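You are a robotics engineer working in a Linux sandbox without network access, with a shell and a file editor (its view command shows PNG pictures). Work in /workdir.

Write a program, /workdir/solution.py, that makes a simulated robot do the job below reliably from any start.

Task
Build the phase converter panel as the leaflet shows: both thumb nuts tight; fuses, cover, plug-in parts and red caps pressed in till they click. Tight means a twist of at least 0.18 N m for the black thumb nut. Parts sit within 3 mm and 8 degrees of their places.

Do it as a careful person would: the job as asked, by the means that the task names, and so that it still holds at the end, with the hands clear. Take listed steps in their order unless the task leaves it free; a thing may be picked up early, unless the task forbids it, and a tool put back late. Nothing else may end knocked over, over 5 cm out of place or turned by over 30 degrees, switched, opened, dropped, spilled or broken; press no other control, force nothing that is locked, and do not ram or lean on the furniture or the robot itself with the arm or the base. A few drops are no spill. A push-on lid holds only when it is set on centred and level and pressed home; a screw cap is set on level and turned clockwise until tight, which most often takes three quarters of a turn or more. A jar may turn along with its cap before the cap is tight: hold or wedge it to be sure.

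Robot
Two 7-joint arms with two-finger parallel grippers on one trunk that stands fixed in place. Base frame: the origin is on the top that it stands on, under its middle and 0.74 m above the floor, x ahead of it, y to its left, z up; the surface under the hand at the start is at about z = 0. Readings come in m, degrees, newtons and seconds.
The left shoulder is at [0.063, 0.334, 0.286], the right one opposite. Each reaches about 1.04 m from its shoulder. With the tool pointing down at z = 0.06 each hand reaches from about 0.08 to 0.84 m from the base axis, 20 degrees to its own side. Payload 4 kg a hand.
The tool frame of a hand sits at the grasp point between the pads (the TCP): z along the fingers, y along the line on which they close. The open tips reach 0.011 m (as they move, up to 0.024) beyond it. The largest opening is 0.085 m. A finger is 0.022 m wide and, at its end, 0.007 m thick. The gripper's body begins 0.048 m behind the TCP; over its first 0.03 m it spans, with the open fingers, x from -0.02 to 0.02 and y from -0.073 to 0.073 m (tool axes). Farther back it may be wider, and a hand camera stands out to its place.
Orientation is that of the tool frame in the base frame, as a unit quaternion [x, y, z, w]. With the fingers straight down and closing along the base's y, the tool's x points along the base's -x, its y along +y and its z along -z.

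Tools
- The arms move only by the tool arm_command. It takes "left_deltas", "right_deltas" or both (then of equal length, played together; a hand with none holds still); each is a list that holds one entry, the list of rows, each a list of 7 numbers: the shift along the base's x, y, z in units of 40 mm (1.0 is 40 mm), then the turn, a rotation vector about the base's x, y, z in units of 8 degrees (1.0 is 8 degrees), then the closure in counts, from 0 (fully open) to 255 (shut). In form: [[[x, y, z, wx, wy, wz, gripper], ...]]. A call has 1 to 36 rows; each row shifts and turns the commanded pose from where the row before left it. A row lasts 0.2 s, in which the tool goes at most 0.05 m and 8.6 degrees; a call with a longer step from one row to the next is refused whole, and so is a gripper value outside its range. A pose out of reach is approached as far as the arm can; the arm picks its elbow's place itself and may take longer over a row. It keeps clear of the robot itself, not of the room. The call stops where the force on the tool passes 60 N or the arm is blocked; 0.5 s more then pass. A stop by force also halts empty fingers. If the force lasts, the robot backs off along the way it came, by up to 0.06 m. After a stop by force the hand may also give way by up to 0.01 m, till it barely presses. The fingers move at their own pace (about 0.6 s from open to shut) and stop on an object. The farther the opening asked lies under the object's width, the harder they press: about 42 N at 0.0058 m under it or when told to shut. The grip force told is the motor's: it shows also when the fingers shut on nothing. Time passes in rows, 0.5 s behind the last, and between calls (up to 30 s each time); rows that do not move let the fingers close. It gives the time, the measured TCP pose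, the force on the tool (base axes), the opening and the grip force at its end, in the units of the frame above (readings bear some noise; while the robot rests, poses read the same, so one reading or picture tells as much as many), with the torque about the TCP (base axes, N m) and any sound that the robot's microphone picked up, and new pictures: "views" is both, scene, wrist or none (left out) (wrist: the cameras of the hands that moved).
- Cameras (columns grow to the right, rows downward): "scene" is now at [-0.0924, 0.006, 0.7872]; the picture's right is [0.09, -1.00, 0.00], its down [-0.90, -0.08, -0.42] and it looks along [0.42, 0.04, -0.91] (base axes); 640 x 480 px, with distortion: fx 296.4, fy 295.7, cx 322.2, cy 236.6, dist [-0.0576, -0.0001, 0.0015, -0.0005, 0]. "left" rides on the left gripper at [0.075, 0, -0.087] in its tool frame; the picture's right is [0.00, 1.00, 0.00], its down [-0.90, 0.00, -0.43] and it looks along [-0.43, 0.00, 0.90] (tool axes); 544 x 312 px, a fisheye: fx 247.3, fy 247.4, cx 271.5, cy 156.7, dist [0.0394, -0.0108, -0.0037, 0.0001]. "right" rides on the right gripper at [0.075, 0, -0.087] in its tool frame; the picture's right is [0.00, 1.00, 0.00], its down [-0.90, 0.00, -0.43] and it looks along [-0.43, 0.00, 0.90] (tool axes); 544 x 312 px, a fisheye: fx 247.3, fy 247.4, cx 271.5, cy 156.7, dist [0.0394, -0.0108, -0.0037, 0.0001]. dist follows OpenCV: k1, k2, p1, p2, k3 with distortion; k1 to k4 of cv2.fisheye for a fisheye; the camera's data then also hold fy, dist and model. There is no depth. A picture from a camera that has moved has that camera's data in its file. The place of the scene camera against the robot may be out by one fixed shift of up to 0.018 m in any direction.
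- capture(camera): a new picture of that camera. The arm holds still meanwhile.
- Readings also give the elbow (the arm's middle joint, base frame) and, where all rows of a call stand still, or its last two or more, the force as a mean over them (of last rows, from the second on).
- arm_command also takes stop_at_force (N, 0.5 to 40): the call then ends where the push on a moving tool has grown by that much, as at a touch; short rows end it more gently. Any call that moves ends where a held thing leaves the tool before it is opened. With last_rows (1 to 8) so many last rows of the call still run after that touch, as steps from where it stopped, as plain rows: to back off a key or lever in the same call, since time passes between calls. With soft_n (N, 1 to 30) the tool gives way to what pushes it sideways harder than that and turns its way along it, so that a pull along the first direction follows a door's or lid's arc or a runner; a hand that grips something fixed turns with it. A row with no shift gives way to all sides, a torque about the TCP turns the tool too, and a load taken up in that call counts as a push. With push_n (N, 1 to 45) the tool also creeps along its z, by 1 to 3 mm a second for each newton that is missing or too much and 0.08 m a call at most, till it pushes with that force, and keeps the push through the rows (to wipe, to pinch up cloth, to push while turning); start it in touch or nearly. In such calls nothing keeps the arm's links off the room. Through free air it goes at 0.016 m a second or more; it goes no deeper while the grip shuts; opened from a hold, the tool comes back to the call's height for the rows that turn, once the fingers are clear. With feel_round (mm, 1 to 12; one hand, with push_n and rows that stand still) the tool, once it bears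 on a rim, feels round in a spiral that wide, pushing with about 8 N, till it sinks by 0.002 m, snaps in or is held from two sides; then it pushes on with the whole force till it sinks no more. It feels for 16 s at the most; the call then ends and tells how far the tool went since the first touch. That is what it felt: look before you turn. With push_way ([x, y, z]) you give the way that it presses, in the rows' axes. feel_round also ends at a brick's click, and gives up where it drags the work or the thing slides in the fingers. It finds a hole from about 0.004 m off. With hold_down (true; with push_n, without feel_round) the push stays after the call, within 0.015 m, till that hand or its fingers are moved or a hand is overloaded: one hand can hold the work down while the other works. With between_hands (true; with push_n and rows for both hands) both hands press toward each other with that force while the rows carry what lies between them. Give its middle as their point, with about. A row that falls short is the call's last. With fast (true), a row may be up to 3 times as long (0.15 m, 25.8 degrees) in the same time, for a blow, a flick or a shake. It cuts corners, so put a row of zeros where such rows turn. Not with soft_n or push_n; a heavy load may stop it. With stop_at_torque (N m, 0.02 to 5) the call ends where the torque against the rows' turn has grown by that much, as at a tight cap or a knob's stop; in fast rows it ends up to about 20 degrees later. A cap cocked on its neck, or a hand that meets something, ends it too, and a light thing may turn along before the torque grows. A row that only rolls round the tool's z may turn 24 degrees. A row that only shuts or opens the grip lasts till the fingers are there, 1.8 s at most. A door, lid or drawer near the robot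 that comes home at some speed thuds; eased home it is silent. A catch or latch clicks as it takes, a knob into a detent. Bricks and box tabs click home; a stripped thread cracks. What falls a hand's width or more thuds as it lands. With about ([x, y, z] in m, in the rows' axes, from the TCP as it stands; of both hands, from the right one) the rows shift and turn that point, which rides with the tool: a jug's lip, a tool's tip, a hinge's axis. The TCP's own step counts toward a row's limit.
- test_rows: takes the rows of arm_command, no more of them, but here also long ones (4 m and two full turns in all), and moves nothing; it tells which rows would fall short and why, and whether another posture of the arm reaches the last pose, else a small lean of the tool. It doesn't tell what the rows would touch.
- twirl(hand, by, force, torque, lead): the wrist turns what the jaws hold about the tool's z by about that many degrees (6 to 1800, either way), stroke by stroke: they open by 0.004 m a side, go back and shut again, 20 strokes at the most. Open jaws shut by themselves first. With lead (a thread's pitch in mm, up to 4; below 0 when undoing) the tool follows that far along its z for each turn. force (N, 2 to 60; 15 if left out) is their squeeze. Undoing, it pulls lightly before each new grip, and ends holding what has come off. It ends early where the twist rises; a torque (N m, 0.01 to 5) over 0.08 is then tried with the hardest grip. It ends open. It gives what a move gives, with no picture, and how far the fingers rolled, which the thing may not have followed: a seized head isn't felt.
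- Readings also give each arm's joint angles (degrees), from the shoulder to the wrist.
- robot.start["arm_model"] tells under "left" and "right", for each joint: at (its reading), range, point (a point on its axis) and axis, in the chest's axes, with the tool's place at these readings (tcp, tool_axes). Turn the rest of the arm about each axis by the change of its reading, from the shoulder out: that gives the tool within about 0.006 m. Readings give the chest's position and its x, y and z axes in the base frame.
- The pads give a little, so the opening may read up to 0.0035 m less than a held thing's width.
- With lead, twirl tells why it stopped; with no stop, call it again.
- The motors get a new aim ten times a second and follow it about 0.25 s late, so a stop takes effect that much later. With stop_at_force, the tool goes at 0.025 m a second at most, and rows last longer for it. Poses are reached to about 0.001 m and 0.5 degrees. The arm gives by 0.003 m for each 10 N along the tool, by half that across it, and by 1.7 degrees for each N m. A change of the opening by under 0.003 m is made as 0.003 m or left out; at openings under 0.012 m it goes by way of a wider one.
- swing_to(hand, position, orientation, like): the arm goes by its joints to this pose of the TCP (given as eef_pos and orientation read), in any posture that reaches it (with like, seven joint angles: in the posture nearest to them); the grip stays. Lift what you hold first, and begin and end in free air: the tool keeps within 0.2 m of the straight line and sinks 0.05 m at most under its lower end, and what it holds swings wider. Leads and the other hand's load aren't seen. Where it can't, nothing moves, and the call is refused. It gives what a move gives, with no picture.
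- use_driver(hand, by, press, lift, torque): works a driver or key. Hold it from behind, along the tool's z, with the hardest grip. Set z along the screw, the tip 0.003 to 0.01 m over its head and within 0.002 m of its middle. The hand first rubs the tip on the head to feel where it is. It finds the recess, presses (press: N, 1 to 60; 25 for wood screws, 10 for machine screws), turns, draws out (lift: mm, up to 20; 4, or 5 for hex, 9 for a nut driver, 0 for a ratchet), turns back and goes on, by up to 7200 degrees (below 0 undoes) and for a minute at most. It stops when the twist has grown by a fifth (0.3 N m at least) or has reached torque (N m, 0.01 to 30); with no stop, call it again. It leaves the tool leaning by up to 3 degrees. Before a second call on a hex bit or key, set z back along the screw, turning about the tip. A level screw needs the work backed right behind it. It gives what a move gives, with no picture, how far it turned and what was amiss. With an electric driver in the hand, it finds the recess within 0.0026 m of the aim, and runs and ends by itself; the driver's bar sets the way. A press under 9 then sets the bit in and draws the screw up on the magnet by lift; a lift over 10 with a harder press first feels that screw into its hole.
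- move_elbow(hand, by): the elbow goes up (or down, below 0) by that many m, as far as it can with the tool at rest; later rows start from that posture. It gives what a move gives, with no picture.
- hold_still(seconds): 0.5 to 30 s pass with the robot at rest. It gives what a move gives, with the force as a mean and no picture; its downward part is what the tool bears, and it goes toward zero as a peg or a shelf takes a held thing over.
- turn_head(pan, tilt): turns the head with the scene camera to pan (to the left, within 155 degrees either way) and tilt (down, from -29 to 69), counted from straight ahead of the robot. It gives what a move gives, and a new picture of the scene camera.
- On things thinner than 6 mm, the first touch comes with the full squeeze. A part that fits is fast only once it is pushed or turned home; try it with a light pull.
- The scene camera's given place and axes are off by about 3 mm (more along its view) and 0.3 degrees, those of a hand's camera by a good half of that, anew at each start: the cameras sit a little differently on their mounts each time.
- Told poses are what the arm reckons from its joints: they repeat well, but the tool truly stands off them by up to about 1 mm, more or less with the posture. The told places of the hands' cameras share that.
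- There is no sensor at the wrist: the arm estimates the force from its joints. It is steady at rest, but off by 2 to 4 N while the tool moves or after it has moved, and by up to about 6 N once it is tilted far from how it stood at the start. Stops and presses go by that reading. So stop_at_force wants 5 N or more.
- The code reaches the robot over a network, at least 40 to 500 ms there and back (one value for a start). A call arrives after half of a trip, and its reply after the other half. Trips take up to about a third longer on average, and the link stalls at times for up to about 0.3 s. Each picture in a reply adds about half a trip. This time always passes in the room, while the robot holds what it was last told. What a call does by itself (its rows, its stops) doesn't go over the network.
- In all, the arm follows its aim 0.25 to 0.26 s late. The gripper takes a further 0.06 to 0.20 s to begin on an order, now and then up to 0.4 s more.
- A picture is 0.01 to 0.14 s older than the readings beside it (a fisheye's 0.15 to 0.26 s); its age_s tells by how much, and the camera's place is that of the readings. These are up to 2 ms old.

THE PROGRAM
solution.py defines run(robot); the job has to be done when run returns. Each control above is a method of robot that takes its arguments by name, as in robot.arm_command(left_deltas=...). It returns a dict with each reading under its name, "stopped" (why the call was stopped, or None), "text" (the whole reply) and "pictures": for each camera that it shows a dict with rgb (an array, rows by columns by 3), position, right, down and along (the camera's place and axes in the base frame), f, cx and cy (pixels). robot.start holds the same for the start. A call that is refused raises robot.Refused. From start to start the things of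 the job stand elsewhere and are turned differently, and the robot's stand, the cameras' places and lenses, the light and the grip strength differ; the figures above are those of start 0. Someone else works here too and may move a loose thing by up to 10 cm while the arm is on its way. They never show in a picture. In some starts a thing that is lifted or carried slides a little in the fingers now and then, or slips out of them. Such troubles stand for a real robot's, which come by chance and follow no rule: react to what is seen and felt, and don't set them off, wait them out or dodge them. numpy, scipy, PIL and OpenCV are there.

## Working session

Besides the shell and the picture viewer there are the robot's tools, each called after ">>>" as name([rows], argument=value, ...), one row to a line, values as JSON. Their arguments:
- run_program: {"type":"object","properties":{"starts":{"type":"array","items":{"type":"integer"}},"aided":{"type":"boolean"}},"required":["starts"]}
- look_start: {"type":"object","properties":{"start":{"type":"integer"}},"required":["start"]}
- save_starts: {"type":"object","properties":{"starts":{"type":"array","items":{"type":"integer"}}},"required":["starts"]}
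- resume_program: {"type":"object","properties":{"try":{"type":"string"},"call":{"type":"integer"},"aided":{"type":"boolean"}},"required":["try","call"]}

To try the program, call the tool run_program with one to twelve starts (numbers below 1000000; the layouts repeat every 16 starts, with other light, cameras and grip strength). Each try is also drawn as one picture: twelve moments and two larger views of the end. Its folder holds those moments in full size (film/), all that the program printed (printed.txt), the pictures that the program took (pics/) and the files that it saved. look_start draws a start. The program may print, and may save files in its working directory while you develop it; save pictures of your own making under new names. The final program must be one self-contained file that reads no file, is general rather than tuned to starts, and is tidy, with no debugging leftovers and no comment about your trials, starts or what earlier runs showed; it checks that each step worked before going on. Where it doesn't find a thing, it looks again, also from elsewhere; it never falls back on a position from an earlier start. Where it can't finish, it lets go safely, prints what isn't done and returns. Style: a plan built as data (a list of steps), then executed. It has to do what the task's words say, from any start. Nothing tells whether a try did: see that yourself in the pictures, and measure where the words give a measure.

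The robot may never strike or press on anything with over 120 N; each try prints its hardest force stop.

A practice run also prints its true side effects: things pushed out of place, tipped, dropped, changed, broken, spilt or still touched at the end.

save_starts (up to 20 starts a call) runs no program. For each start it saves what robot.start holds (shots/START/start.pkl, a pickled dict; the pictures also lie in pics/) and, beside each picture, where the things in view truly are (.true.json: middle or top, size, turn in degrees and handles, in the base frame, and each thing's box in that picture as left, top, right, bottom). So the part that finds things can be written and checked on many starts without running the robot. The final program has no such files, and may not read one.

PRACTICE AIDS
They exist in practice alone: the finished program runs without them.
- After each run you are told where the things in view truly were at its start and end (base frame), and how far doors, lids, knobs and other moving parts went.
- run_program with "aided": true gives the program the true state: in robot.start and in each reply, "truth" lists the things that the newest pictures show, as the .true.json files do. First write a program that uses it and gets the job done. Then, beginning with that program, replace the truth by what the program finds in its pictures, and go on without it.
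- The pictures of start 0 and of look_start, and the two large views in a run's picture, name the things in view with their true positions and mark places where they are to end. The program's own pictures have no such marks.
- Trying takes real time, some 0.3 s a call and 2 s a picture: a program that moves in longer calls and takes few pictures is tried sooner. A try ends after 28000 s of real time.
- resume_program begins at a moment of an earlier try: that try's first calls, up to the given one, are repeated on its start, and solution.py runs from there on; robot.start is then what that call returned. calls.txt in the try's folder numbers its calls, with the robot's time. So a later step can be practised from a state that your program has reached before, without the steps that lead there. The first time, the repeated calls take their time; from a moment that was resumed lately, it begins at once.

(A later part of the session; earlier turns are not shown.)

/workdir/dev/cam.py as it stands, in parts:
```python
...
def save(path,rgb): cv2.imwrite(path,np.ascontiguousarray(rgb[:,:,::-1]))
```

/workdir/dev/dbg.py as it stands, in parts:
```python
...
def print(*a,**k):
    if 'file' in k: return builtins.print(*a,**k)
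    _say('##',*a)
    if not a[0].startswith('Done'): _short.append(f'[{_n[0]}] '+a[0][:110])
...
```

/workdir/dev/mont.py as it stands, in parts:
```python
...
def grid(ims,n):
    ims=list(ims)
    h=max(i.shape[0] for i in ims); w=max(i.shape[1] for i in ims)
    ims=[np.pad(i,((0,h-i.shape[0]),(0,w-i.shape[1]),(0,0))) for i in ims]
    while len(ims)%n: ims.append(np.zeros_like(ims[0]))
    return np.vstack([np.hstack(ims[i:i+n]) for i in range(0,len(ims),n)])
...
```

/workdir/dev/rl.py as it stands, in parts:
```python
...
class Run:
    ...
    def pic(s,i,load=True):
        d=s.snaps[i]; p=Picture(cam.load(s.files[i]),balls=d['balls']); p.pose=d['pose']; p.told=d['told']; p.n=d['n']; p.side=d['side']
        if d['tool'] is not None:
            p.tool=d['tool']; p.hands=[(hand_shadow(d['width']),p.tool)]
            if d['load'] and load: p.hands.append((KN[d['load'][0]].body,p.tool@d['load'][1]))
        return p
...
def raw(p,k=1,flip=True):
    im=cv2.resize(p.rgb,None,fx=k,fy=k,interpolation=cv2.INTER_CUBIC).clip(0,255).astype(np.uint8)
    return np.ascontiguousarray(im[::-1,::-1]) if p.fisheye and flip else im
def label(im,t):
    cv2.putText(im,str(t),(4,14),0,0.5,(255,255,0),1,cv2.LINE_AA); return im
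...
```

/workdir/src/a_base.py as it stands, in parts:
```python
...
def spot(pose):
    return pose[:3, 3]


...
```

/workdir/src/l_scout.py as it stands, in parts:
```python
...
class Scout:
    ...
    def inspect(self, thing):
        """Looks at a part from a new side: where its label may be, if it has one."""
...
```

```bash
cd /workdir; cat src/b_camera.py; cat src/a_base.py | sed -n 1,107p
```

```text
# ---------------------------------------------------------------------------------------------
# Cameras
# ---------------------------------------------------------------------------------------------

GAMMA = 2.2
RING = np.array([[np.cos(angle), np.sin(angle), 0] for angle in np.radians(range(0, 360, 15))])


class Picture:
    """A picture with its camera.  `hands` and `balls` hold what of the robot may hide some of it."""

    def __init__(self, data, hands=(), balls=()):
        self.rgb = np.asarray(data["rgb"])[..., :3].astype(np.float32)
        self.size = np.array(self.rgb.shape[1::-1])
        self.focal = np.array([data["f"], data.get("fy", data["f"])])
        self.centre = np.array([data["cx"], data["cy"]])
        self.dist = np.asarray(data.get("dist", np.zeros(5)), float)
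        self.fisheye = data.get("model") == "fisheye"
        self.hands, self.balls = list(hands), balls
        self.told = shift(*data["position"])
        axes = np.array([data["right"], data["down"], data["along"]], float).T
        self.told[:3, :3] = Rotation.from_matrix(axes).as_matrix()
        self.pose = self.told
        self.brightness = float(np.percentile(self.rgb[::4, ::4].mean(axis=2), 70))
        self.light = cv2.GaussianBlur((self.rgb / self.brightness) ** GAMMA, (0, 0), 0.6)

    def from_place(self, pose):
        """The same picture, with its camera's place put right."""
        picture = copy(self)
        picture.pose = pose
        vars(picture).pop("ground", None)
        return picture

    def _stretch(self, angle):
        return 1 + np.polyval([*self.dist[3::-1], 0], angle ** 2)

    def _warp(self, flat):
        k1, k2, p1, p2, k3 = self.dist
        a, b = flat[..., 0], flat[..., 1]
        r2 = np.minimum(a * a + b * b, 3.0)
        skew = np.stack([2 * p1 * a * b + p2 * (r2 + 2 * a * a),
                         2 * p2 * a * b + p1 * (r2 + 2 * b * b)], axis=-1)
        return flat * (1 + r2 * (k1 + r2 * (k2 + r2 * k3)))[..., None] + skew

    def project(self, points):
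        seen = carry(inverse(self.pose), points)
        if self.fisheye:
            angle = np.minimum(np.arctan2(length(seen[..., :2]), seen[..., 2]), 1.6)
            flat = unit(seen[..., :2]) * (angle * self._stretch(angle))[..., None]
        else:
            flat = self._warp(seen[..., :2] / np.maximum(seen[..., 2:], 1e-3))
        return flat * self.focal + self.centre

    def rays(self, pixels):
        warped = (np.asarray(pixels, float) - self.centre) / self.focal
        if self.fisheye:
            angle = radius = length(warped)
            for _ in range(5):
                angle = radius / self._stretch(angle)
            sideways, ahead = unit(warped) * np.sin(angle)[..., None], np.cos(angle)
        else:
            sideways, ahead = warped, np.ones(warped.shape[:-1])
            for _ in range(12):
                sideways = sideways + warped - self._warp(sideways)
        return unit(np.concatenate([sideways, ahead[..., None]], axis=-1)) @ self.pose[:3, :3].T

    def on_level(self, pixels, height):
        """Where the pixels' rays meet a level plane."""
        rays = self.rays(pixels)
        reach = (height - self.pose[2, 3]) / np.minimum(rays[..., 2], -1e-3)
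        return spot(self.pose) + rays * reach[..., None]

    def shows(self, pixels, margin=2):
        inside = np.all((pixels >= margin) & (pixels <= self.size - 1 - margin), axis=-1)
        if self.fisheye:
            inside &= length(pixels - self.centre) < self.size[0] / 2 - 4 - margin
        return inside

    def silhouette(self, scene=(), balls=(), grow=0):
        """The pixels that (body, pose) pairs and (x, y, z, radius) balls cover."""
        eye = spot(self.pose)
        shapes = [carry(pose, prism.hull) for body, pose in scene for prism in body]
        shapes += [ball[:3] + ball[3] * unit(np.cross(ball[:3] - eye, RING @ self.pose[:3, :3].T))
                   for ball in balls if length(ball[:3] - eye) > 3 * ball[3]]
        mask = np.zeros(self.rgb.shape[:2], np.uint8)
        for points in shapes:
            points = points[unit(points - eye) @ self.pose[:3, 2] > 0.1]
            if len(points) > 2:
                corners = np.round(self.project(points) * 8).astype(np.int32)
                cv2.fillConvexPoly(mask, cv2.convexHull(corners), 1, shift=3)
        return grown(mask, grow)

    def read_at(self, image, points):
        """An image's values where points show in it; 0 for those out of view."""
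        pixels = self.project(points)
        shown = self.shows(pixels) & ((points - spot(self.pose)) @ self.pose[:3, 2] > 0)
        column, row = np.moveaxis(np.round(pixels * shown[..., None]).astype(int), -1, 0)
        return image[row, column] * shown

    @cached_property
    def pixels(self):
        return np.dstack(np.meshgrid(*map(np.arange, self.size))).astype(float)

    @cached_property
    def ground(self):
        """For each pixel the point of the bench's plane that it shows."""
        few = cv2.resize(self.pixels, None, fx=0.25, fy=0.25, interpolation=cv2.INTER_AREA)
        return cv2.resize(np.clip(self.on_level(few, 0.0), -5, 5), tuple(self.size))

    def scale_at(self, point):
        """Metres to a pixel."""
        return length(point - spot(self.pose)) / self.focal[0]


def sample(image, pixels):
    """The image's values at any array of pixel positions."""
    flat = np.asarray(pixels, np.float32).reshape(-1, 2)
    padded = np.concatenate([flat, np.zeros((256 - len(flat) % 256, 2), np.float32)])
    values = cv2.remap(image, padded.reshape(-1, 256, 2), None, cv2.INTER_LINEAR)
    values = values.reshape(len(padded), *image.shape[2:])[:len(flat)]
    return values.reshape(*np.shape(pixels)[:-1], *image.shape[2:])


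def grown(mask, pixels):
    disc = cv2.getStructuringElement(cv2.MORPH_ELLIPSE, (2 * pixels + 1,) * 2)
    return cv2.dilate(mask.astype(np.uint8), disc) > 0


class Colours:
    """A picture's colours, taken against those of the bare bench around them."""

    def __init__(self, picture, on_bench):
        logs = np.log(np.maximum(cv2.GaussianBlur(picture.rgb, (0, 0), 0.6), 4))
        red, green, blue = cv2.split(logs)
        values = cv2.merge([red - green, blue - green, np.log(np.exp(logs).mean(axis=2))])
        few = values[::4, ::4][on_bench[::4, ::4]] if on_bench.sum() > 500 else values[::4, ::4].reshape(-1, 3)
        counts, reds, blues = np.histogram2d(few[:, 0], few[:, 1], 30, [(-0.3, 0.3)] * 2)
        row, column = np.unravel_index(cv2.GaussianBlur(counts, (3, 3), 0).argmax(), counts.shape)
        usual = length(few[:, :2] - [reds[row] + 0.01, blues[column] + 0.01])
        values -= np.median(few[usual <= max(0.04, usual.min())], axis=0)
        plain = on_bench & (length(values[..., :2]) < 0.06) & (np.abs(values[..., 2] + 0.1) < 0.35)
        sums = cv2.resize(np.dstack([values * plain[..., None], plain.astype(np.float32)]), None,
                          fx=0.125, fy=0.125, interpolation=cv2.INTER_AREA)
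        sums = cv2.resize(cv2.GaussianBlur(sums, (0, 0), 3), plain.shape[::-1])
        red, blue, self.level = cv2.split(values - sums[..., :3] / (sums[..., 3:] + 0.03))
        self.red, self.blue, self.warmth = red, blue, red - blue
        self.hue, self.chroma = np.degrees(np.arctan2(blue, red)), np.hypot(red, blue)

    def _near(self, hue, spread, chroma, level):
        return (np.abs(self.hue - hue) < spread) & (self.chroma > chroma) & (self.level > level)

    def tint(self, name):
        """The pixels of one of the colours that things are known by."""
        pale = self.chroma < 0.3
        return {
            "red": lambda: self._near(0, 15, 0.45, -1.4),
            "brown": lambda: self._near(-28, 13, 0.24, -1.2),
            "amber": lambda: self._near(-52, 16, 0.5, -1.4) & (self.red > 0.42),
            "wood": lambda: self._near(-60, 10, 0.3, -2.0),
            "yellow": lambda: self._near(-80, 10, 0.45, -0.5),
            "green": lambda: self._near(-144, 20, 0.45, -1.3),
            "blue": lambda: self._near(130, 25, 0.33, -1.4),
            "cream": lambda: pale & (self.warmth > 0.03) & (self.level + 1.5 * np.minimum(self.warmth, 0.12) > 0.27),
            "black": lambda: pale & (self.level < -0.7),
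            "bench": lambda: (self.chroma < 0.11) & (np.abs(self.level + 0.15) < 0.45),
        }[name]()


"""Builds the phase converter panel as its leaflet shows.

The parts are found by their colours and measured by fitting solid models to the edges in the
hand cameras' pictures.  The job is the list PLAN at the end of this file: each step takes one
part, sets it in its place on the chassis, makes it fast and checks the result.

Lengths are in metres and angles in degrees.  A pose is a 4 x 4 matrix in the base frame.
"""

from contextlib import suppress
from copy import copy
from dataclasses import dataclass, replace
from functools import cached_property
from itertools import product

import cv2
import numpy as np
from scipy.ndimage import gaussian_filter
from scipy.optimize import least_squares
from scipy.spatial import cKDTree
from scipy.spatial.transform import Rotation

MM = 0.001
UP = np.array([0.0, 0.0, 1.0])


class Setback(Exception):
    """A step did not go as meant; it may be tried again after a new look."""


class Unfinished(Exception):
    """The job cannot be taken any further."""


# ---------------------------------------------------------------------------------------------
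# Poses
# ---------------------------------------------------------------------------------------------

def shift(x=0.0, y=0.0, z=0.0):
    pose = np.eye(4)
    pose[:3, 3] = x, y, z
    return pose


def turn(x=0.0, y=0.0, z=0.0):
    """The turn by a rotation vector."""
    pose = np.eye(4)
    pose[:3, :3] = Rotation.from_rotvec([x, y, z], degrees=True).as_matrix()
    return pose


def inverse(pose):
    back = np.eye(4)
    back[:3, :3] = pose[:3, :3].T
    back[:3, 3] = -pose[:3, :3].T @ pose[:3, 3]
    return back


def carry(pose, points):
    return np.asarray(points, float) @ pose[:3, :3].T + pose[:3, 3]


def spot(pose):
    return pose[:3, 3]


def turn_between(first, second):
    """The rotation vector, in base axes, that takes the first pose's axes to the second's."""
    return Rotation.from_matrix(second[:3, :3] @ first[:3, :3].T).as_rotvec(degrees=True)


def length(vectors):
    return np.linalg.norm(vectors, axis=-1)


def unit(vectors):
    return vectors / np.maximum(length(vectors), 1e-12)[..., None]


def angle_between(first, second):
    return np.degrees(np.arccos(np.clip(unit(first) @ unit(second), -1, 1)))


def bearing(vector):
    return np.degrees(np.arctan2(vector[1], vector[0]))


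def wrapped(angle):
    return (angle + 180) % 360 - 180


def levelled(pose):
    """The pose of a thing that stands on the bench, without the errors in its height and tilt."""
    return shift(*spot(pose)[:2]) @ turn(z=bearing(pose[:3, 0]))


def hand_down(heading, lean=0.0):
    """A tool that points down and whose camera looks toward the heading; a lean tips it ahead."""
    return turn(z=heading) @ turn(y=180 - lean)


def twisted(pose, twist, frame):
    """The pose moved by a small shift (m) and turn (radians), given in the axes of a frame."""
    step = shift(*twist[:3]) @ turn(*np.degrees(twist[3:]))
    return frame @ step @ inverse(frame) @ pose
```

```bash
cd /workdir; grep -n -o ".\{0,12\}[-+~?]white con[^|]*" runs/030_start223/log.txt | head -20; grep -n "white" runs/030_start223/log.txt | sed -n 1,4p | cut -c1-100; cat dev/dbg.py
```

```text
18:, 0] z-23 | +white con [60,-127,27] up[0, 1, 0] z106 
237:|760]   see ?white con [671,301,29] up[0, 0, 0] z142
265:|864]   see ?white con [668,277,29] up[0, 0, 0] z180
306:|976]   see ?white con [663,270,28] up[0, 0, 1] z0
400:1344]   see ?white con [668,308,29] up[0, 0, 0] z165
403:1350]   see -white con [668,308,29] up[0, 0, 0] z165
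18:[24|100]   see ?fuse cove [184,-393,24] up[0, 0, 1] z0 | +clamp str [294,448,16] up[0, 0, 1] z-69
237:[340|760]   see ?white con [671,301,29] up[0, 0, 0] z142
239:[343|774]   measure True white con [676,298,28] up[0, 0, -1] z119 moved [5.6,-3.3,-1.4] best 0.5
240:[343|774] ## COAX white contactor None


# ---- development wrapper ----
import pickle, time as _time, traceback, builtins
_KN={k.name:k for k in (FUSE,COVER,BLOCK,RELAY,CONTACTOR,RUN_CAPACITOR,START_CAPACITOR,STRAP,NUT,CAP)}
_B=[None]; _snaps=[]; _log=open('log.txt','w'); _n=[0]; _fits=[]; _t0=_time.time()
def _r(v,k=1): return str(np.round(v,k).tolist()).replace('.0,',',').replace('.0]',']').replace(' ','')
def _say(*a):
    print(f'[{_n[0]}|{_B[0].rig.readings["time"]:.0f}]' if _B[0] else '',*a,file=_log,flush=True)
def _wrap(owner,name,after=None,before=None):
    f=owner[name] if isinstance(owner,dict) else getattr(owner,name)
    def g(*a,**k):
        m=before(*a,**k) if before else None
        r=f(*a,**k)
        if after: after(r,m,*a,**k)
        return r
    if isinstance(owner,dict): owner[name]=g
    else: setattr(owner,name,g)
def _pd(a,b): return f'd{_r((spot(b)-spot(a))/MM)} r{_r(turn_between(a,b))}'
def _ps(k,P): return f'{k.name[:9]} {_r(carry(P,k.middle)/MM,0)} up{k.up_at(P).astype(int).tolist()} z{bearing(P[:3,2]):.0f}'
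def _called(r,m,s,name,**k):
    _n[0]+=1
    if r.get('stopped') or r.get('heard') or 'fall short' in r['text']: _say('   !',name,str(r.get('stopped'))[:110].replace('the force on the tool changed by as much as was asked; the commanded pose now l','TOUCH'),r.get('heard'),r['text'][r['text'].find('would fall short'):][:200] if 'would fall short' in r['text'] else '')
_wrap(Rig,'call',_called)
_call0=Rig.call
def _call1(s,name,**k):
    try: return _call0(s,name,**k)
    except Refusal as e: _say('   REFUSED',name,e,_r(k.get('like',[]),0),_r(k.get('position',[]),3)); raise
Rig.call=_call1
_wrap(Space,'path',lambda r,m,*a:(r is None or len(r)>1) and _say('   path',r and [_r(q,0) for q in r],'%.1fs'%(_time.time()-m)),lambda *a:_time.time())
def _snap(p,m,h,*a):
    w=_B[0].world; ld=getattr(h,'load',None)
    _snaps.append(dict(n=_n[0],side=getattr(h,'side','scene'),pose=p.pose,told=p.told,tool=getattr(p,'tool',None),width=getattr(h,'width',None),balls=p.balls,load=ld and (ld.thing.kind.name,ld.held),wall=w.wall,leaflet=w.leaflet,chassis=w.chassis,seated=[(k.name,s) for k,s in w.seated],loose=[(t.kind.name,t.pose,t.blur,t.sure) for t in w.loose],ground=cv2.imencode('.png',w.ground.astype(np.uint8))[1],truth=_B[0].rig.readings.get('truth'),postures={s:x.posture for s,x in _B[0].hands.items()}))
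_wrap(Hand,'look',_snap); _wrap(Scout,'look_from_head',_snap)
_wrap(globals(),'fit_pose',lambda r,m,*a,**k:_fits.append(r))
_wrap(globals(),'fit_mounts',lambda r,m,S,P:_say('mounts',len(S),[(_r(spot(M)/MM),_r(turn_between(np.eye(4),M),2)) for M in r[0].values()],_r(spot(r[1])/MM),round(bearing(r[1][:3,0]),2),round(r[2],2)))
_wrap(World,'fit_chassis',lambda r,m,w,p,play:_say('  chassis',f'{r.score:.2f}/{r.weight:.0f}' if r else [round(f.score,2) for f in _fits[-5:]],_pd(w.chassis,r.pose) if r and w.chassis is not None else ''))
def _seen(r,m,w,p):
    ch=['-'+_ps(t.kind,t.pose) for t in m if t not in w.loose]+[('+' if t.sure else '?')+_ps(t.kind,t.pose) for t in w.loose if t not in m]+['~'+_ps(t.kind,t.pose) for t in w.loose if t in m and length(t.middle-m[t])>.008]
    if ch: _say('  see',' | '.join(ch))
_wrap(World,'see',_seen,lambda w,p:{t:t.middle for t in w.loose})
def _near(k,x):
    T=[t for t in _B[0].rig.readings.get('truth') or [] if length(np.array(t['centre'])-x)<.04]
    return [(t['name'][:12],_r((np.array(t['centre'])-x)/MM,0),t['tilt']) for t in T]
_wrap(World,'measure',lambda r,m,w,t,p,*a:_say('  measure',r,_ps(t.kind,t.pose),'moved',_r((t.middle-m[0])/MM),'best %.2f/%.0f of %d'%(*max(((f.score,f.weight) for f in _fits[m[1]:]),key=lambda s:s[1]*(s[0]-.4),default=(0,0)),len(_fits)-m[1]),'doubts',len(t.doubts),_near(t.kind,t.middle)),lambda w,t,p,*a:(t.middle,len(_fits)))
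_wrap(World,'in_hand',lambda r,m,w,k,held,p:_say('  in hand %.2f %.2f/%.0f'%(_fits[-2].score,_fits[-1].score,_fits[-1].weight),_pd(held@shift(*k.middle),r@shift(*k.middle))))
_wrap(World,'shows_seated',lambda r,m,w,k,seat,p:_say('  seated',r,'%.2f/%.0f'%(_fits[-1].score,_fits[-1].weight),_pd(w.chassis@seat,_fits[-1].pose),'chassis %.2f/%.0f'%(_fits[-2].score,_fits[-2].weight),_pd(m,w.chassis)),lambda w,*a:w.chassis)
_wrap(Scout,'travel',None,lambda s,st:_say(' travel',st.side,_r(spot(st.way[0])/MM,0),'lean',round(lean_of(st.way[0])),'q',_r(st.posture,0),'cost',round(st.cost,1)))
_wrap(Builder,'next_move',lambda r,m,s,t,seat:_say(' plan',t.kind.name[:9],r and (r.take.side,round(lean_of(r.take.way[-1])),_r(r.take.cost),'seat' if r.seating else 'any' if r.place is None else _ps(t.kind,r.place)),'%.1fs'%(_time.time()-m)),lambda *a:_time.time())
_wrap(Builder,'go_down',lambda r,m,s,h,way,f:_say('  down',r,_pd(way[-1],h.pose),'F',_r(h.push)))
_wrap(Builder,'take',lambda r,m,s,h,t,mv:_say('  took',round(h.width/MM,1),round(mv.hold.width/MM,1)))
_wrap(Hand,'feel_in',lambda r,m,h,f:_say('  FEEL',_pd(m,h.pose),h.push),lambda h,f:h.pose)
_wrap(Hand,'twirl',lambda r,m,h,*a:_say('  twirl',r,_pd(m,h.pose),h.rig.readings.get('fingers rolled'),_r(h.posture,0),'z %.1f w %.1f'%(h.pose[2,3]/MM,h.width/MM)),lambda h,*a:h.pose)
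_tr=[]
_wrap(Hand,'move',lambda r,m,h,*a,**k:_tr.append((h.pose[2,3],h.push)))
_wrap(globals(),'push',lambda r,m,h,home,w:_say('  push',h.clicked,' '.join('%.1f:%.0f'%((z-home[2,3])/MM,f) for z,f in _tr[m-1:])),lambda *a:len(_tr))
_wrap(Scout,'look_around',None,lambda s,p:_say(' search',_r(p/MM,0)))
_wrap(Builder,'carry_out',None,lambda s,st:_say('==',st.words,'%.0fs'%(_time.time()-_t0)))
_init=Scout.__init__
def _i(s,*a): _init(s,*a); _B[0]=s
Scout.__init__=_i
_short=[]
def print(*a,**k):
    if 'file' in k: return builtins.print(*a,**k)
    _say('##',*a)
    if not a[0].startswith('Done'): _short.append(f'[{_n[0]}] '+a[0][:110])
_run=run
def run(robot):
    try: _run(robot)
    except Exception: _say(traceback.format_exc()); _short.append(traceback.format_exc()[-600:])
    pickle.dump(_snaps,open('snaps.pkl','wb'))
    builtins.print(f'seated {len(_B[0].world.seated)}, {len(_snaps)} pictures, {_time.time()-_t0:.0f}s real, cpu {_time.process_time():.0f}s',*_short,sep='\n')
def _soc(r,m,w,k,place,P):
    b=max(_fits[m:],key=lambda f:f.evidence); x=carry(b.pose,k.middle)
    _say('## ASKEW',k.name,'%.2f/%.0f'%(b.score,b.weight),_r(x/MM,0),'tilt %.0f'%angle_between(b.pose[:3,:3]@k.up_at(b.pose),UP),_near(k,x))
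_wrap(World,'see_askew',_soc,lambda *a:len(_fits))
_wrap(globals(),'coaxing_move',lambda r,m,sp,t,su:_say('## COAX',t.kind.name,r and (r.take.side,round(r.opening,3),_pd(r.take.way[-1]@r.held,t.pose))))
_wrap(Builder,'enter',lambda r,m,s,h,st,g,t:_say('  entered',r,_pd(t,h.pose),_r(h.posture,0)))
_wrap(Hand,'move',lambda r,m,h,*a,**k:k.get('stop_at_force')==8 and len(a)==1 and _say('  touch',bool(r),_pd(a[0],h.pose),_r(h.posture,0)))
```

```bash
cd /workdir; sed -n 18p runs/030_start223/log.txt | tr '|' '\n' | grep -n white; grep -n "see " runs/030_start223/log.txt | sed -n 2,40p | cut -c1-250; cd dev; python - <<'E'
from rl import *
R=Run(30,223)
for i,d in enumerate(R.snaps[:70]):
    print(i,d['n'],d['side'],[(l[0][:9],np.round(spot(l[1])*1000).tolist(),l[3]) for l in d['loose'] if 'contac' in l[0] or 'cover' in l[0]])
E
```

```text
12: +white con [60,-127,27] up[0, 1, 0] z106 
19:[24|100]   see ~green ter [435,-112,10] up[1, 0, 0] z-126
20:[24|100]   see ?fuse cove [167,-352,24] up[0, 0, 1] z0
44:[51|152]   see ?fuse cove [142,-414,24] up[0, 0, 1] z0
63:[77|197]   see ~fuse cove [170,-384,24] up[0, 0, 1] z0
94:[122|289]   see -fuse cove [167,-353,24] up[0, 0, 1] z0 | -fuse cove [142,-414,24] up[0, 0, 1] z0
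110:[142|333]   see ~blue rela [376,-384,23] up[0, 0, -1] z-14
151:[210|486]   see ~blue rela [370,-384,17] up[1, 0, 0] z-165
237:[340|760]   see ?white con [671,301,29] up[0, 0, 0] z142
265:[368|864]   see ?white con [668,277,29] up[0, 0, 0] z180
306:[394|976]   see ?white con [663,270,28] up[0, 0, 1] z0
400:[534|1344]   see ?white con [668,308,29] up[0, 0, 0] z165
403:[538|1350]   see -white con [668,308,29] up[0, 0, 0] z165
0 1 scene []
1 6 scene []
2 9 right []
3 11 right []
4 14 right []
5 19 left []
6 22 left []
7 24 left []
8 26 left [('fuse cove', [184.0, -393.0, 0.0], False), ('white con', [54.0, -100.0, 22.0], True), ('fuse cove', [167.0, -353.0, 0.0], False)]
9 34 left [('fuse cove', [184.0, -393.0, 0.0], False), ('white con', [87.0, -119.0, 22.0], True), ('fuse cove', [167.0, -353.0, 0.0], False)]
10 48 left [('fuse cove', [184.0, -393.0, 0.0], False), ('white con', [87.0, -119.0, 22.0], True), ('fuse cove', [167.0, -353.0, 0.0], False)]
11 51 left [('fuse cove', [184.0, -393.0, 0.0], False), ('white con', [87.0, -119.0, 22.0], True), ('fuse cove', [167.0, -353.0, 0.0], False)]
12 59 left [('fuse cove', [184.0, -393.0, 0.0], False), ('white con', [87.0, -119.0, 22.0], True), ('fuse cove', [167.0, -353.0, 0.0], False), ('fuse cove', [142.0, -414.0, 0.0], False)]
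13 74 left [('fuse cove', [184.0, -393.0, 0.0], False), ('white con', [87.0, -119.0, 22.0], True), ('fuse cove', [167.0, -353.0, 0.0], False), ('fuse cove', [142.0, -414.0, 0.0], False)]
14 77 left [('fuse cove', [184.0, -393.0, 0.0], False), ('white con', [87.0, -119.0, 22.0], True), ('fuse cove', [167.0, -353.0, 0.0], False), ('fuse cove', [142.0, -414.0, 0.0], False)]
15 87 left [('fuse cove', [170.0, -384.0, 0.0], False), ('white con', [87.0, -119.0, 22.0], True), ('fuse cove', [167.0, -353.0, 0.0], False), ('fuse cove', [142.0, -414.0, 0.0], False)]
16 96 left [('fuse cove', [170.0, -384.0, 0.0], False), ('white con', [87.0, -119.0, 22.0], True), ('fuse cove', [167.0, -353.0, 0.0], False), ('fuse cove', [142.0, -414.0, 0.0], False)]
17 104 left [('fuse cove', [170.0, -384.0, 0.0], False), ('white con', [87.0, -119.0, 22.0], True), ('fuse cove', [167.0, -353.0, 0.0], False), ('fuse cove', [142.0, -414.0, 0.0], False)]
18 119 left [('fuse cove', [170.0, -384.0, 0.0], False), ('white con', [87.0, -119.0, 22.0], True), ('fuse cove', [167.0, -353.0, 0.0], False), ('fuse cove', [142.0, -414.0, 0.0], False)]
19 122 left [('fuse cove', [170.0, -384.0, 0.0], False), ('white con', [87.0, -119.0, 22.0], True), ('fuse cove', [167.0, -353.0, 0.0], False), ('fuse cove', [142.0, -414.0, 0.0], False)]
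20 131 right [('fuse cove', [174.0, -389.0, 0.0], True), ('white con', [87.0, -119.0, 22.0], True)]
21 133 right [('fuse cove', [174.0, -388.0, 0.0], True)]
22 142 right []
23 151 right [('fuse cove', [520.0, -340.0, -0.0], True)]
24 160 right []
25 175 right []
26 178 right []
27 186 left []
28 196 left []
29 210 right []
30 219 right []
31 237 right []
32 240 right []
33 243 right []
34 252 right []
35 262 right []
36 273 right []
37 289 left []
38 297 left []
39 311 left []
40 314 left []
41 316 left []
42 318 left []
43 320 left []
44 322 left []
45 324 left []
46 326 left []
47 328 left []
48 330 left []
49 333 left []
50 336 left []
51 340 left []
52 343 left [('white con', [692.0, 284.0, 29.0], False)]
53 345 left [('white con', [676.0, 298.0, 55.0], True)]
54 348 left [('white con', [687.0, 292.0, 55.0], True)]
55 350 left [('white con', [687.0, 292.0, 55.0], True)]
56 352 left [('white con', [687.0, 292.0, 55.0], True)]
57 354 left []
58 356 left []
59 359 left []
60 364 left []
61 368 left []
62 372 left [('white con', [695.0, 277.0, 29.0], False)]
63 374 left [('white con', [643.0, 294.0, 22.0], True)]
64 376 left [('white con', [656.0, 282.0, 22.0], True)]
65 378 left [('white con', [645.0, 298.0, 22.0], True)]
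66 380 left [('white con', [675.0, 298.0, 55.0], True)]
67 384 left [('white con', [682.0, 292.0, 55.0], True)]
68 386 left [('white con', [682.0, 292.0, 55.0], True)]
69 388 left [('white con', [682.0, 292.0, 55.0], True)]
```

```bash
cd /workdir; sed -n 88,125p runs/030_start223/log.txt | cut -c1-250; cd dev; python - <<'E'
from rl import *
R=Run(30,223)
for i in (19,20,21,22):
    d=R.snaps[i]; print(i,d['n'],[(l[0][:9],np.round(spot(l[1])*1000).tolist(),l[3]) for l in d['loose']])
save(grid([label(raw(R.pic(i),1),i) for i in (19,20,21,22)],2),'/workdir/pics/a.png') if False else None
import inspect; print(inspect.signature(grid),inspect.signature(save))
E
```

```text
[115|277]    ! arm_command None snap 
[115|277]   push True 6.2:-1 4.5:4 4.5:8 4.5:13 2.2:12 0.2:12
[119|281]   seated True 0.83/49 d[-0,-0.3,-0.7] r[-0.1,-0,-0.1] chassis 0.78/1098 d[-0.2,0.1,0] r[-0,0,0]
[119|281] ## Done: press in the third fuse.
[119|281] == press on the fuse cover 283s
[119|281]  travel left [237,-313,128] lean 50 q [-54,63,0,56,-52,76,116] cost 8.4
[122|289]   see -fuse cove [167,-353,24] up[0, 0, 1] z0 | -fuse cove [142,-414,24] up[0, 0, 1] z0
[122|289]  plan fuse cove ('right', 30, '0.8', 'fuse cove [520,-340,23] up[0, 0, 1] z151') 1.5s
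[122|289]  travel left [116,645,380] lean 0 q [80,1,-0,92,0,87,-90] cost 0.0
[122|289]    path ['[-54,60,2,56,-52,79,115]', '[80,1,-0,92,0,87,-90]'] 0.1s
[127|306]  travel right [253,-376,121] lean 30 q [19,30,-30,123,5,59,156] cost 0.8
[127|306]    path ['[-59,-0,-21,88,-0,92,90]', '[20,25,-31,121,3,65,157]', '[19,30,-30,123,5,59,156]'] 0.2s
[131|313]   measure True fuse cove [174,-388,24] up[0, 0, 1] z57 moved [0.5,0.8,-0.2] best 0.73/172 of 9 doubts 0 []
[131|313]  plan fuse cove ('right', 30, '3.3', 'fuse cove [520,-340,23] up[0, 0, 1] z-95') 0.4s
[131|313]  travel right [223,-380,162] lean 30 q [25,22,-39,126,2,64,155] cost 3.3
[133|316]   measure True fuse cove [174,-389,23] up[0, 0, 1] z54 moved [-0,-0.2,-0.1] best 0.81/146 of 1 doubts 0 []
[133|316]  plan fuse cove ('right', 30, '3.2', 'fuse cove [520,-340,23] up[0, 0, 1] z-34') 0.4s
[137|324]   down False d[-0.4,-0.1,-0] r[-0.1,0.2,-0.1] F 0.9
[139|327]   took 13.9 14.0
[139|327]  travel right [545,-297,161] lean 30 q [17,47,0,70,-20,86,142] cost 0.0
[139|327]    path ['[29,17,-42,124,-0,71,156]', '[17,47,0,70,-20,86,142]'] 0.1s
[142|333]   in hand 0.81 0.86/98 d[-0.7,0.2,-0.3] r[-0.2,0.3,-0.1]
[142|333]   see ~blue rela [376,-384,23] up[0, 0, -1] z-14
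[145|340]    ! arm_command stopped in row 6 (right hand): TOUCH None 
[145|340]   down True d[0.7,-0.1,4] r[0.1,0,0.1] F 2.9
[148|344]  plan fuse cove ('right', 0, '0.0', 'seat') 0.3s
[148|344]  travel right [520,-340,159] lean 0 q [-1,29,0,97,0,54,119] cost 0.0
[151|348]   measure True fuse cove [520,-341,24] up[0, 0, 1] z-158 moved [0,0,0] best 0.84/165 of 3 doubts 0 []
[151|348]  plan fuse cove ('right', 0, '0.0', 'seat') 0.2s
[155|356]   down False d[0,0.4,-0.4] r[0,0.2,-0.2] F 1.0
[157|359]   took 13.9 14.0
[157|359]  travel right [294,51,189] lean 0 q [58,25,0,97,-0,58,-136] cost 0.0
[160|374]   in hand 0.40 0.69/167 d[-1,0.3,0] r[0,-0.5,0.1]
[160|374]   chassis 0.79/525 d[0.1,1.3,0] r[0,0,-0.1]
[163|380]   down False d[0.1,0,-0.1] r[0.1,-0.1,-0.1] F -1.4
[164|382]    ! arm_command stopped in row 2 (right hand): TOUCH None 
[164|382]   touch True d[0,-0.2,5.5] r[0.1,-0.1,-0.1] [58,34,1,103,-1,42,-136]
[164|382]   entered True d[0,-0.2,1.5] r[0.1,-0.1,-0.1] [58,34,1,103,-1,42,-136]
19 122 [('fuse cove', [170.0, -384.0, 0.0], False), ('clamp str', [294.0, 448.0, 12.0], True), ('green ter', [427.0, -123.0, 10.0], True), ('blue rela', [393.0, -381.0, 17.0], True), ('red cap', [136.0, 253.0, -0.0], True), ('red cap', [462.0, 429.0, -0.0], True), ('red cap', [600.0, 387.0, -0.0], True), ('white con', [87.0, -119.0, 22.0], True), ('run capac', [491.0, 338.0, 0.0], True), ('run capac', [414.0, 275.0, -0.0], True), ('start cap', [460.0, 518.0, -0.0], True), ('thumb nut', [365.0, -222.0, 0.0], True), ('thumb nut', [498.0, -89.0, 0.0], True), ('fuse cove', [167.0, -353.0, 0.0], False), ('fuse cove', [142.0, -414.0, 0.0], False)]
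20 131 [('fuse cove', [174.0, -389.0, 0.0], True), ('clamp str', [294.0, 448.0, 12.0], True), ('green ter', [427.0, -123.0, 10.0], True), ('blue rela', [393.0, -381.0, 17.0], True), ('red cap', [136.0, 253.0, -0.0], True), ('red cap', [462.0, 429.0, -0.0], True), ('red cap', [600.0, 387.0, -0.0], True), ('white con', [87.0, -119.0, 22.0], True), ('run capac', [491.0, 338.0, 0.0], True), ('run capac', [414.0, 275.0, -0.0], True), ('start cap', [460.0, 518.0, -0.0], True), ('thumb nut', [365.0, -222.0, 0.0], True), ('thumb nut', [498.0, -89.0, 0.0], True)]
21 133 [('fuse cove', [174.0, -388.0, 0.0], True), ('clamp str', [294.0, 448.0, 12.0], True), ('green ter', [427.0, -123.0, 10.0], True), ('blue rela', [393.0, -381.0, 17.0], True), ('red cap', [136.0, 253.0, -0.0], True), ('red cap', [462.0, 429.0, -0.0], True), ('red cap', [600.0, 387.0, -0.0], True), ('run capac', [109.0, -141.0, 20.0], True), ('run capac', [491.0, 338.0, 0.0], True), ('run capac', [414.0, 275.0, -0.0], True), ('start cap', [460.0, 518.0, -0.0], True), ('thumb nut', [365.0, -222.0, 0.0], True), ('thumb nut', [498.0, -89.0, 0.0], True)]
22 142 [('clamp str', [294.0, 448.0, 12.0], True), ('green ter', [427.0, -123.0, 10.0], True), ('blue rela', [393.0, -381.0, 17.0], True), ('red cap', [136.0, 253.0, -0.0], True), ('red cap', [462.0, 429.0, -0.0], True), ('red cap', [600.0, 387.0, -0.0], True), ('run capac', [109.0, -141.0, 20.0], True), ('run capac', [491.0, 338.0, 0.0], True), ('run capac', [414.0, 275.0, -0.0], True), ('start cap', [460.0, 518.0, -0.0], True), ('thumb nut', [365.0, -222.0, 0.0], True), ('thumb nut', [498.0, -89.0, 0.0], True)]
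(ims, n) (path, rgb)
```

```bash
cd /workdir/dev; python - <<'E'
from rl import *
R=Run(30,223)
save('/workdir/pics/a.png',grid([label(raw(R.pic(i),1.4),i) for i in (20,51,52,53)],2))
E
```

```text
(no output)
```

View /workdir/pics/a.png

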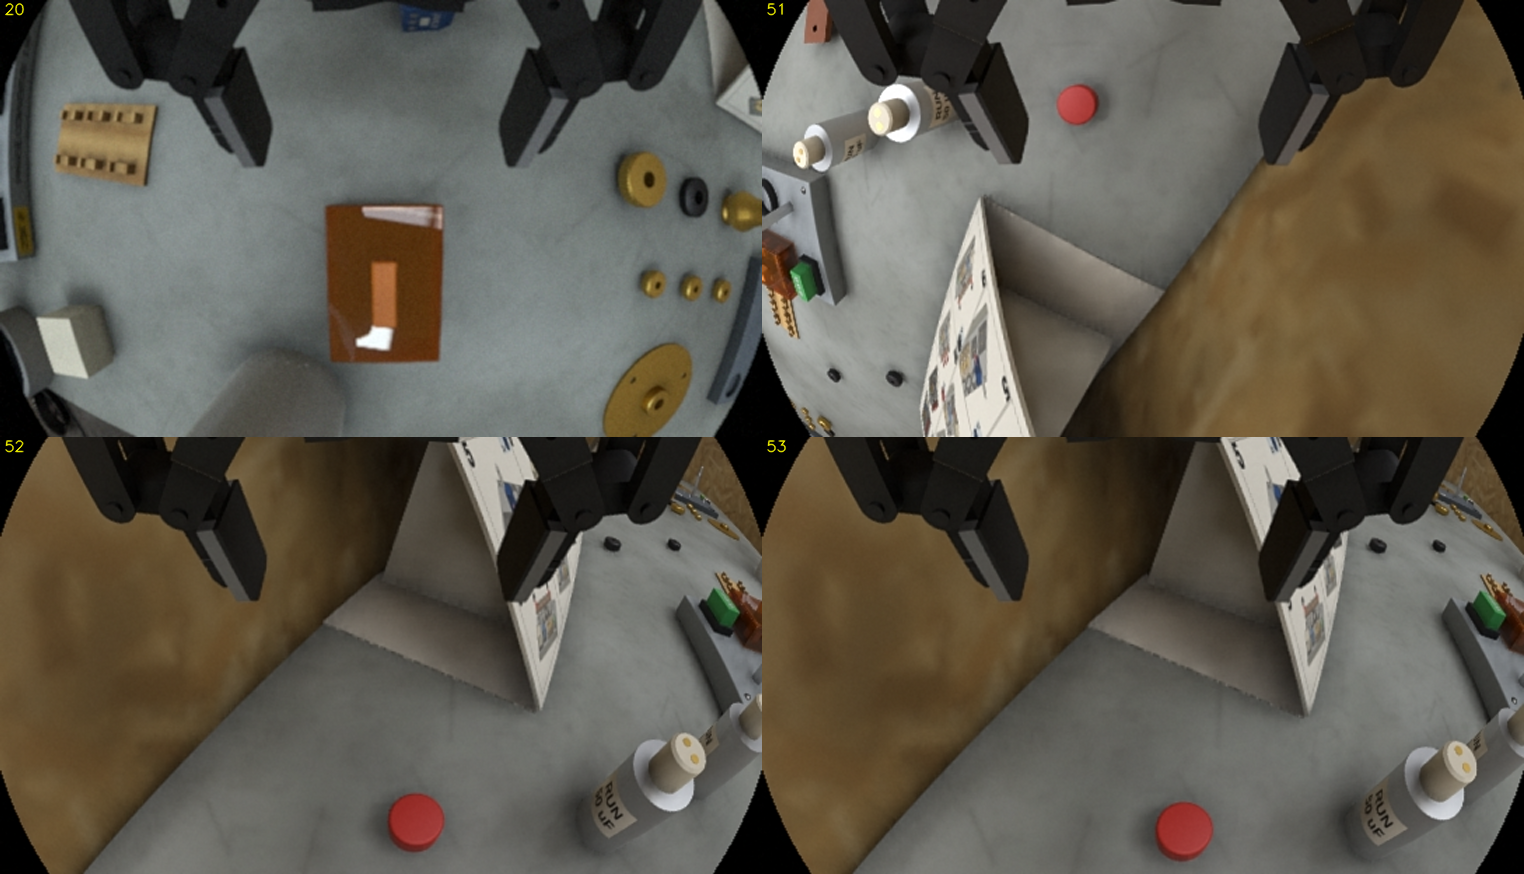

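```bash
cd /workdir; cat src/d_models.py
```

```text
# ---------------------------------------------------------------------------------------------
# The hand
# ---------------------------------------------------------------------------------------------

CAMERA_MOUNT = shift(0.075, 0, -0.0875) @ turn(y=-25.47) @ turn(z=90)
FULL_OPENING = 0.085
SPARE = 0.010  # by how much the fingers open beyond a part's width


def tip_reach(width):
    """How far the fingers' tips lie beyond the TCP at an opening."""
    return np.sqrt(0.0575 ** 2 - (width / 2 - 0.0055) ** 2) - 0.033


def hand_shadow(width):
    """The fingers as they hide things from the hand's own camera, drawn a little large."""
    half, tip = width / 2 / MM, tip_reach(width) / MM
    body = [Prism(Rect(42, 90), -110, -46, "unknown")]
    for side in (-1, 1):
        body += [Prism(Rect(25, 10, 0, side * (half + 3.8)), tip - 42, tip + 1.5, "unknown"),
                 Prism(Rect(19, 8, 0, side * (half + 11)), tip - 42, tip - 3, "unknown"),
                 Prism(Rect(34, 36, 0, side * (half + 16)), tip - 62, tip - 37, "unknown"),
                 Prism(Rect(42, 70, 0, side * 42), -110, tip - 54, "unknown")]
    return body


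def hand_boxes(narrow, wide):
    """The room that the hand needs between two openings, as (low, high) corners in the tool's frame.

    The first four boxes are the fingers.
    """
    inner, outer = narrow / 2 / MM, wide / 2 / MM
    tip, root = tip_reach(narrow) / MM, tip_reach(narrow) / MM - 42
    fingers = [[(-11, inner, root), (11, outer + 8, tip)], [(-9, inner, root), (9, outer + 14, tip - 6)]]
    mirrored = [[(a, -e, c), (d, -b, f)] for (a, b, c), (d, e, f) in fingers]
    return MM * np.array(fingers + mirrored + [
        [(-19, -outer - 33, -60), (19, outer + 33, root)],
        [(-23, -75, -82), (23, 75, -45)],
        [(-57, -42, -128), (42, 42, -75)],
        [(40, -19, -120), (101, 19, -74)],
        [(-52, -52, -200), (87, 52, -118)]])


def box_gaps(boxes, points):
    """Each point's distance from the nearest of some boxes (below 0: inside)."""
    beyond = np.maximum(boxes[:, None, 0] - points, points - boxes[:, None, 1])
    return (length(np.maximum(beyond, 0)) + np.minimum(beyond.max(axis=2), 0)).min(axis=0)


# ---------------------------------------------------------------------------------------------
# The parts.  Each stands on z = 0 of its own frame as it does on the chassis; a fuse lies along z.
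# ---------------------------------------------------------------------------------------------

X, Y, Z = np.eye(3)
HOLD_ANGLES = np.add.outer(np.arange(0, 360, 90), [0, 15, 30, 42, 48, 60, 75]).ravel()
MOST_LEAN = 48.5


@dataclass
class Grip:
    """A block of a part that the fingers may close on (mm), along any of some axes."""
    size: tuple
    centre: tuple
    across: tuple
    seats: bool = False  # whether the part can be set in its place when held here from above
    rank: float = 0.0  # higher for grips that are less firm


@dataclass(eq=False)
class Hold:
    """The tool's pose in a part's frame, and the part's width between the fingers."""
    pose: np.ndarray
    width: float
    seats: bool
    rank: float


@dataclass(eq=False)
class Kind:
    name: str
    body: list
    tint: str  # the colour by which it is found
    ups: tuple  # its axes that may point up when it rests; the first does so on the chassis
    turns: list  # the turns that leave it as it is
    grips: list
    floors: tuple = (0.0,)  # the heights at which it may lie
    good_fit: float = 0.55  # the score that its model reaches in a clear picture
    strokes: tuple = ()  # the rolls that the hand should have room for at the part's seat

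    def __post_init__(self):
        self.points = skin(self.body, 4 * MM)
        self.corners = np.array([self.points.min(axis=0), self.points.max(axis=0)])
        self.middle = self.corners.mean(axis=0)
        self.radius = length(self.points - self.middle).max()
        self.round, self.keyed = len(self.turns) > 2, len(self.turns) == 1
        self.mark = [prism for prism in self.body if prism.colour in (self.tint, "orange")]
        self.mark_points = np.concatenate([prism.hull for prism in self.mark])
        self.mark_size = np.prod(np.sort(np.ptp(self.mark_points, axis=0))[1:])

    def resting(self, up, x, y, yaw=0.0, floor=0.0):
        """The pose with an axis upward, the middle over a point and the foot on a floor."""
        axis = np.cross(up, Z) if abs(up[2]) < 0.5 else X
        tip = turn(*axis * angle_between(up, Z))
        height = floor + ((self.middle - self.points) @ up).max()
        return shift(x, y, height) @ turn(z=yaw) @ tip @ shift(*-self.middle)

    def up_at(self, pose):
        return max(self.ups, key=lambda up: pose[2, :3] @ up)

    def rests_as_usual(self, pose):
        upright = self.up_at(pose) is self.ups[0] and abs(self.foot_at(pose) - self.floors[0]) < 5 * MM
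        return upright and not self.keyed

    def look_alikes(self, pose):
        """The poses in which the part fills about the same block as in the given one."""
        size, centred = np.ptp(self.corners, axis=0), pose @ shift(*self.middle)
        floor = self.foot_at(pose)
        found = []
        for quarter in np.round(Rotation.create_group("O").as_matrix()):
            if np.abs(np.abs(quarter) @ size - size).max() < 7 * MM:
                other = centred.copy()
                other[:3, :3] = centred[:3, :3] @ quarter
                other = other @ shift(*-self.middle)
                found.append(shift(z=floor - self.foot_at(other)) @ other)
        return found

    def foot_at(self, pose):
        return (self.points @ pose[2, :3]).min() + pose[2, 3]

    def settled(self, pose):
        """The pose without the error in its height, if it is close to a floor."""
        error = min((self.foot_at(pose) - floor for floor in self.floors), key=abs)
        return shift(z=-error) @ pose if abs(error) < 3 * MM else pose

    @cached_property
    def holds(self):
        found = [self._hold(grip, across, angle) for grip in self.grips
                 for across in grip.across for angle in HOLD_ANGLES]
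        found = [hold for hold in found if hold]
        return found + [replace(hold, pose=hold.pose @ turn(z=180)) for hold in found]

    def _hold(self, grip, across, angle):
        """The deepest hold from one direction that leaves the tips clear of the bench."""
        way = carry(turn(*across * angle), np.roll(across, 1))
        half, width = np.array(grip.size) / 2 * MM, np.dot(grip.size, across) * MM
        pose = np.eye(4)
        pose[:3, :3] = np.column_stack([np.cross(across, way), across, way])
        leans = [(up, angle_between(-up, way)) for up in self.ups]
        leans = [(up, lean) for up, lean in leans if lean < MOST_LEAN and abs(up @ across) < 0.5]
        for depth in (12, 8, 4, 0, -4) if leans else ():
            tip = depth * MM * way
            for up, lean in leans:
                least = (1.8 + 11 * np.sin(np.radians(lean))) * MM - half @ np.abs(up)
                tip = tip + max(0, least - tip @ up) * up
            pose[:3, 3] = np.array(grip.centre) * MM + tip - tip_reach(width) * way
            boxes = hand_boxes(width + 3 * MM, width + SPARE)
            if box_gaps(boxes, carry(inverse(pose), self.points)).min() > 0.5 * MM:
                return Hold(pose, width, grip.seats and way @ self.ups[0] < -0.999, grip.rank)
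        return None


def plug_in(name, width, depth, height, colour, label):
    """A block with a label on top and one cut edge as its key, on which a squarish one may come to rest."""
    body = [Prism(Rect(width, depth, cut=8), 0, height, colour)]
    body += [Prism(outline, height, height + 0.2, paint) for outline, paint in label]
    size = width, depth, height
    grips = [Grip(size, (0, 0, height / 2), (X, Y, Z)),
             Grip((width, depth, height - 13), (0, 0, height / 2 + 6.5), (X, Y), seats=True)]
    on_its_key = (unit(X + Y),) * (abs(width - depth) < 16)
    return Kind(name, body, colour, (Z, X, -X, Y, -Y, -Z, *on_its_key), [np.eye(4)], grips)


def capacitor(name, colour):
    body = [Prism(Circle(20), 0, 66, colour), Prism(Circle(11), 66, 86.5, "cream")]
    grips = [Grip((40, 40, 38), (0, 0, 47), (Y,), seats=True), Grip((22, 22, 16), (0, 0, 78), (Y,), rank=8)]
    return Kind(name, body, "cream", (Z, X), ROUND, grips, good_fit=0.43)


ROUND = [turn(z=angle) for angle in range(0, 360, 15)]
TWO_WAYS = [np.eye(4), turn(z=180)]

FUSE = Kind(
    "fuse",
    [Prism(Circle(7), -14, 14, "yellow"),
     Prism(Circle(7), 14, 25.2, "steel"), Prism(Circle(7), -25.2, -14, "steel")],
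    "yellow", (X,), ROUND + [turn(x=180) @ spin for spin in ROUND],
    [Grip((14, 14, 28), (0, 0, 0), (Y,), seats=True), Grip((14, 14, 14), (0, 0, 18), (Y,), rank=4),
     Grip((14, 14, 50.4), (0, 0, 0), (Z,), rank=4)])
COVER = Kind(
    "fuse cover",
    [Prism(Rect(100.5, 70.4), 0, 33, "amber"), Prism(Rect(40, 14), 33, 47, "orange")],
    "amber", (Z, X, Y, -Z), TWO_WAYS,
    [Grip((40, 14, 14), (0, 0, 40), (Y,), seats=True), Grip((100, 70.4, 33), (0, 0, 16.5), (Y,), rank=3),
     Grip((30, 70.4, 33), (35, 0, 16.5), (Y,), rank=3), Grip((30, 70.4, 33), (-35, 0, 16.5), (Y,), rank=3),
     Grip((100, 70.4, 33), (0, 0, 16.5), (Z,), rank=3)])
BLOCK = plug_in("green terminal block", 20, 40, 28, "green",
                [(Circle(3.6, 0.7, y), "grey") for y in (-10.8, 0, 10.8)])
RELAY = plug_in("blue relay", 34, 34, 46, "blue",
                [(Circle(3, x, 10.3), "grey") for x in (-10, 0, 10)]
                + [(Rect(11.5, 6.5, 0, 2.2), "white")])
CONTACTOR = plug_in("white contactor", 44, 54, 55, "cream",
                    [(Circle(4, x, 19), "grey") for x in (-13, 0, 13)]
                    + [(Rect(14.5, 10, 0, 4.7), "orange")])
RUN_CAPACITOR = capacitor("run capacitor", "grey")
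START_CAPACITOR = capacitor("start capacitor", "black")
STRAP = Kind(
    "clamp strap",
    [Prism(Rect(236, 36), 0, 8, "brown",
           [Circle(11.7, x) for x in (-52, 0, 52)] + [Circle(3.5, x) for x in (-104, 104)])],
    "brown", (Z,), TWO_WAYS,
    [Grip((22, 36, height), (x, 0, 8 - height / 2), (Y,), seats=True, rank=x / 20 + 16 / height)
     for x, height in ((26, 16), (26, 8), (56, 8), (104, 16), (104, 8))], floors=(0.012, 0.0),
    good_fit=0.5)
NUT = Kind(
    "thumb nut",
    [Prism(Circle(13.2), 3.5, 14.5, "black"), Prism(Circle(12), 14.5, 16, "black"),
     Prism(Circle(7), 0, 3.5, "black"), Prism(Circle(3.1), 16, 16.2, "hole")],
    "black", (Z, X, -Z), ROUND, [Grip((25.2, 25.2, 15), (0, 0, 8.5), (Y,), seats=True)], strokes=(50, 100, 150, 190))
CAP = Kind(
    "red cap",
    [Prism(Circle(14.7), 11, 17, "red"), Prism(Circle(14.7), 0, 11, "red", [Circle(11.5)])],
    "red", (Z, X, -Z), ROUND, [Grip((29.4, 29.4, 16), (0, 0, 9), (Y,), seats=True)])


def chassis_body():
    """Its x runs from the contactor's socket to the terminal block's, its y toward the rings."""
    body = [Prism(Rect(299, 169), 0, 30, "plate"), Prism(Rect(92.5, 62.6, 44, -40), 30, 37.7, "black")]
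    body += [Prism(Circle(23.8, x, 46), 30, 42, "black", [Circle(20.7, x, 46)]) for x in (-52, 0, 52)]
    sockets = (-112, 44, 54, 22, 13.5), (-48, 34, 34, 17, 8.5), (125, 20, 40, 10, 10)
    for x, width, depth, strip, apart in sockets:
        well = Rect(width + 1.6, depth + 1.6, x, -40, cut=6)
        body += [Prism(Rect(width + 8, depth + 8, x, -40), 30, 41.6, "black", [well]),
                 Prism(Rect(width + 2, depth + 2, x, -40), 30, 33.4, "black")]
        body += [Prism(Rect(strip, 4, x, side * apart - 40), 33.4, 33.6, "gold") for side in (-1, 1)]
    for side in (-1, 1):
        body += [Prism(Circle(6.6, side * 104, 46), 30, 96, "steel"),
                 Prism(Circle(3, side * 104, 46), 96, 112, "steel")]
        for x in (12, 44, 76):
            y = side * 20.75 - 40
            body += [Prism(Rect(13, 9.7, x, y), 37.7, 43, "gold"),
                     Prism(Rect(9.4, 2.5, x, side * 27.5 - 40), 37.7, 50.5, "gold")]
            body += [Prism(Rect(1.5, 9.7, x + jaw, y), 43, 54.4, "gold") for jaw in (-9.7, 9.7)]
    return body


CHASSIS = chassis_body()
CHASSIS_POINTS = skin(CHASSIS, 5 * MM)
LEAFLET = [Prism(Rect(422, 308, 0, 154), -0.4, 0, "white")]
LEAFLET_POINTS = skin(LEAFLET, 15 * MM)
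LEAFLET_SLOPE = 65
KINDS_BY_TINT = {"amber": [COVER], "brown": [STRAP], "green": [BLOCK], "blue": [RELAY], "red": [CAP],
                 "yellow": [FUSE], "cream": [CONTACTOR, RUN_CAPACITOR], "black": [NUT]}
```

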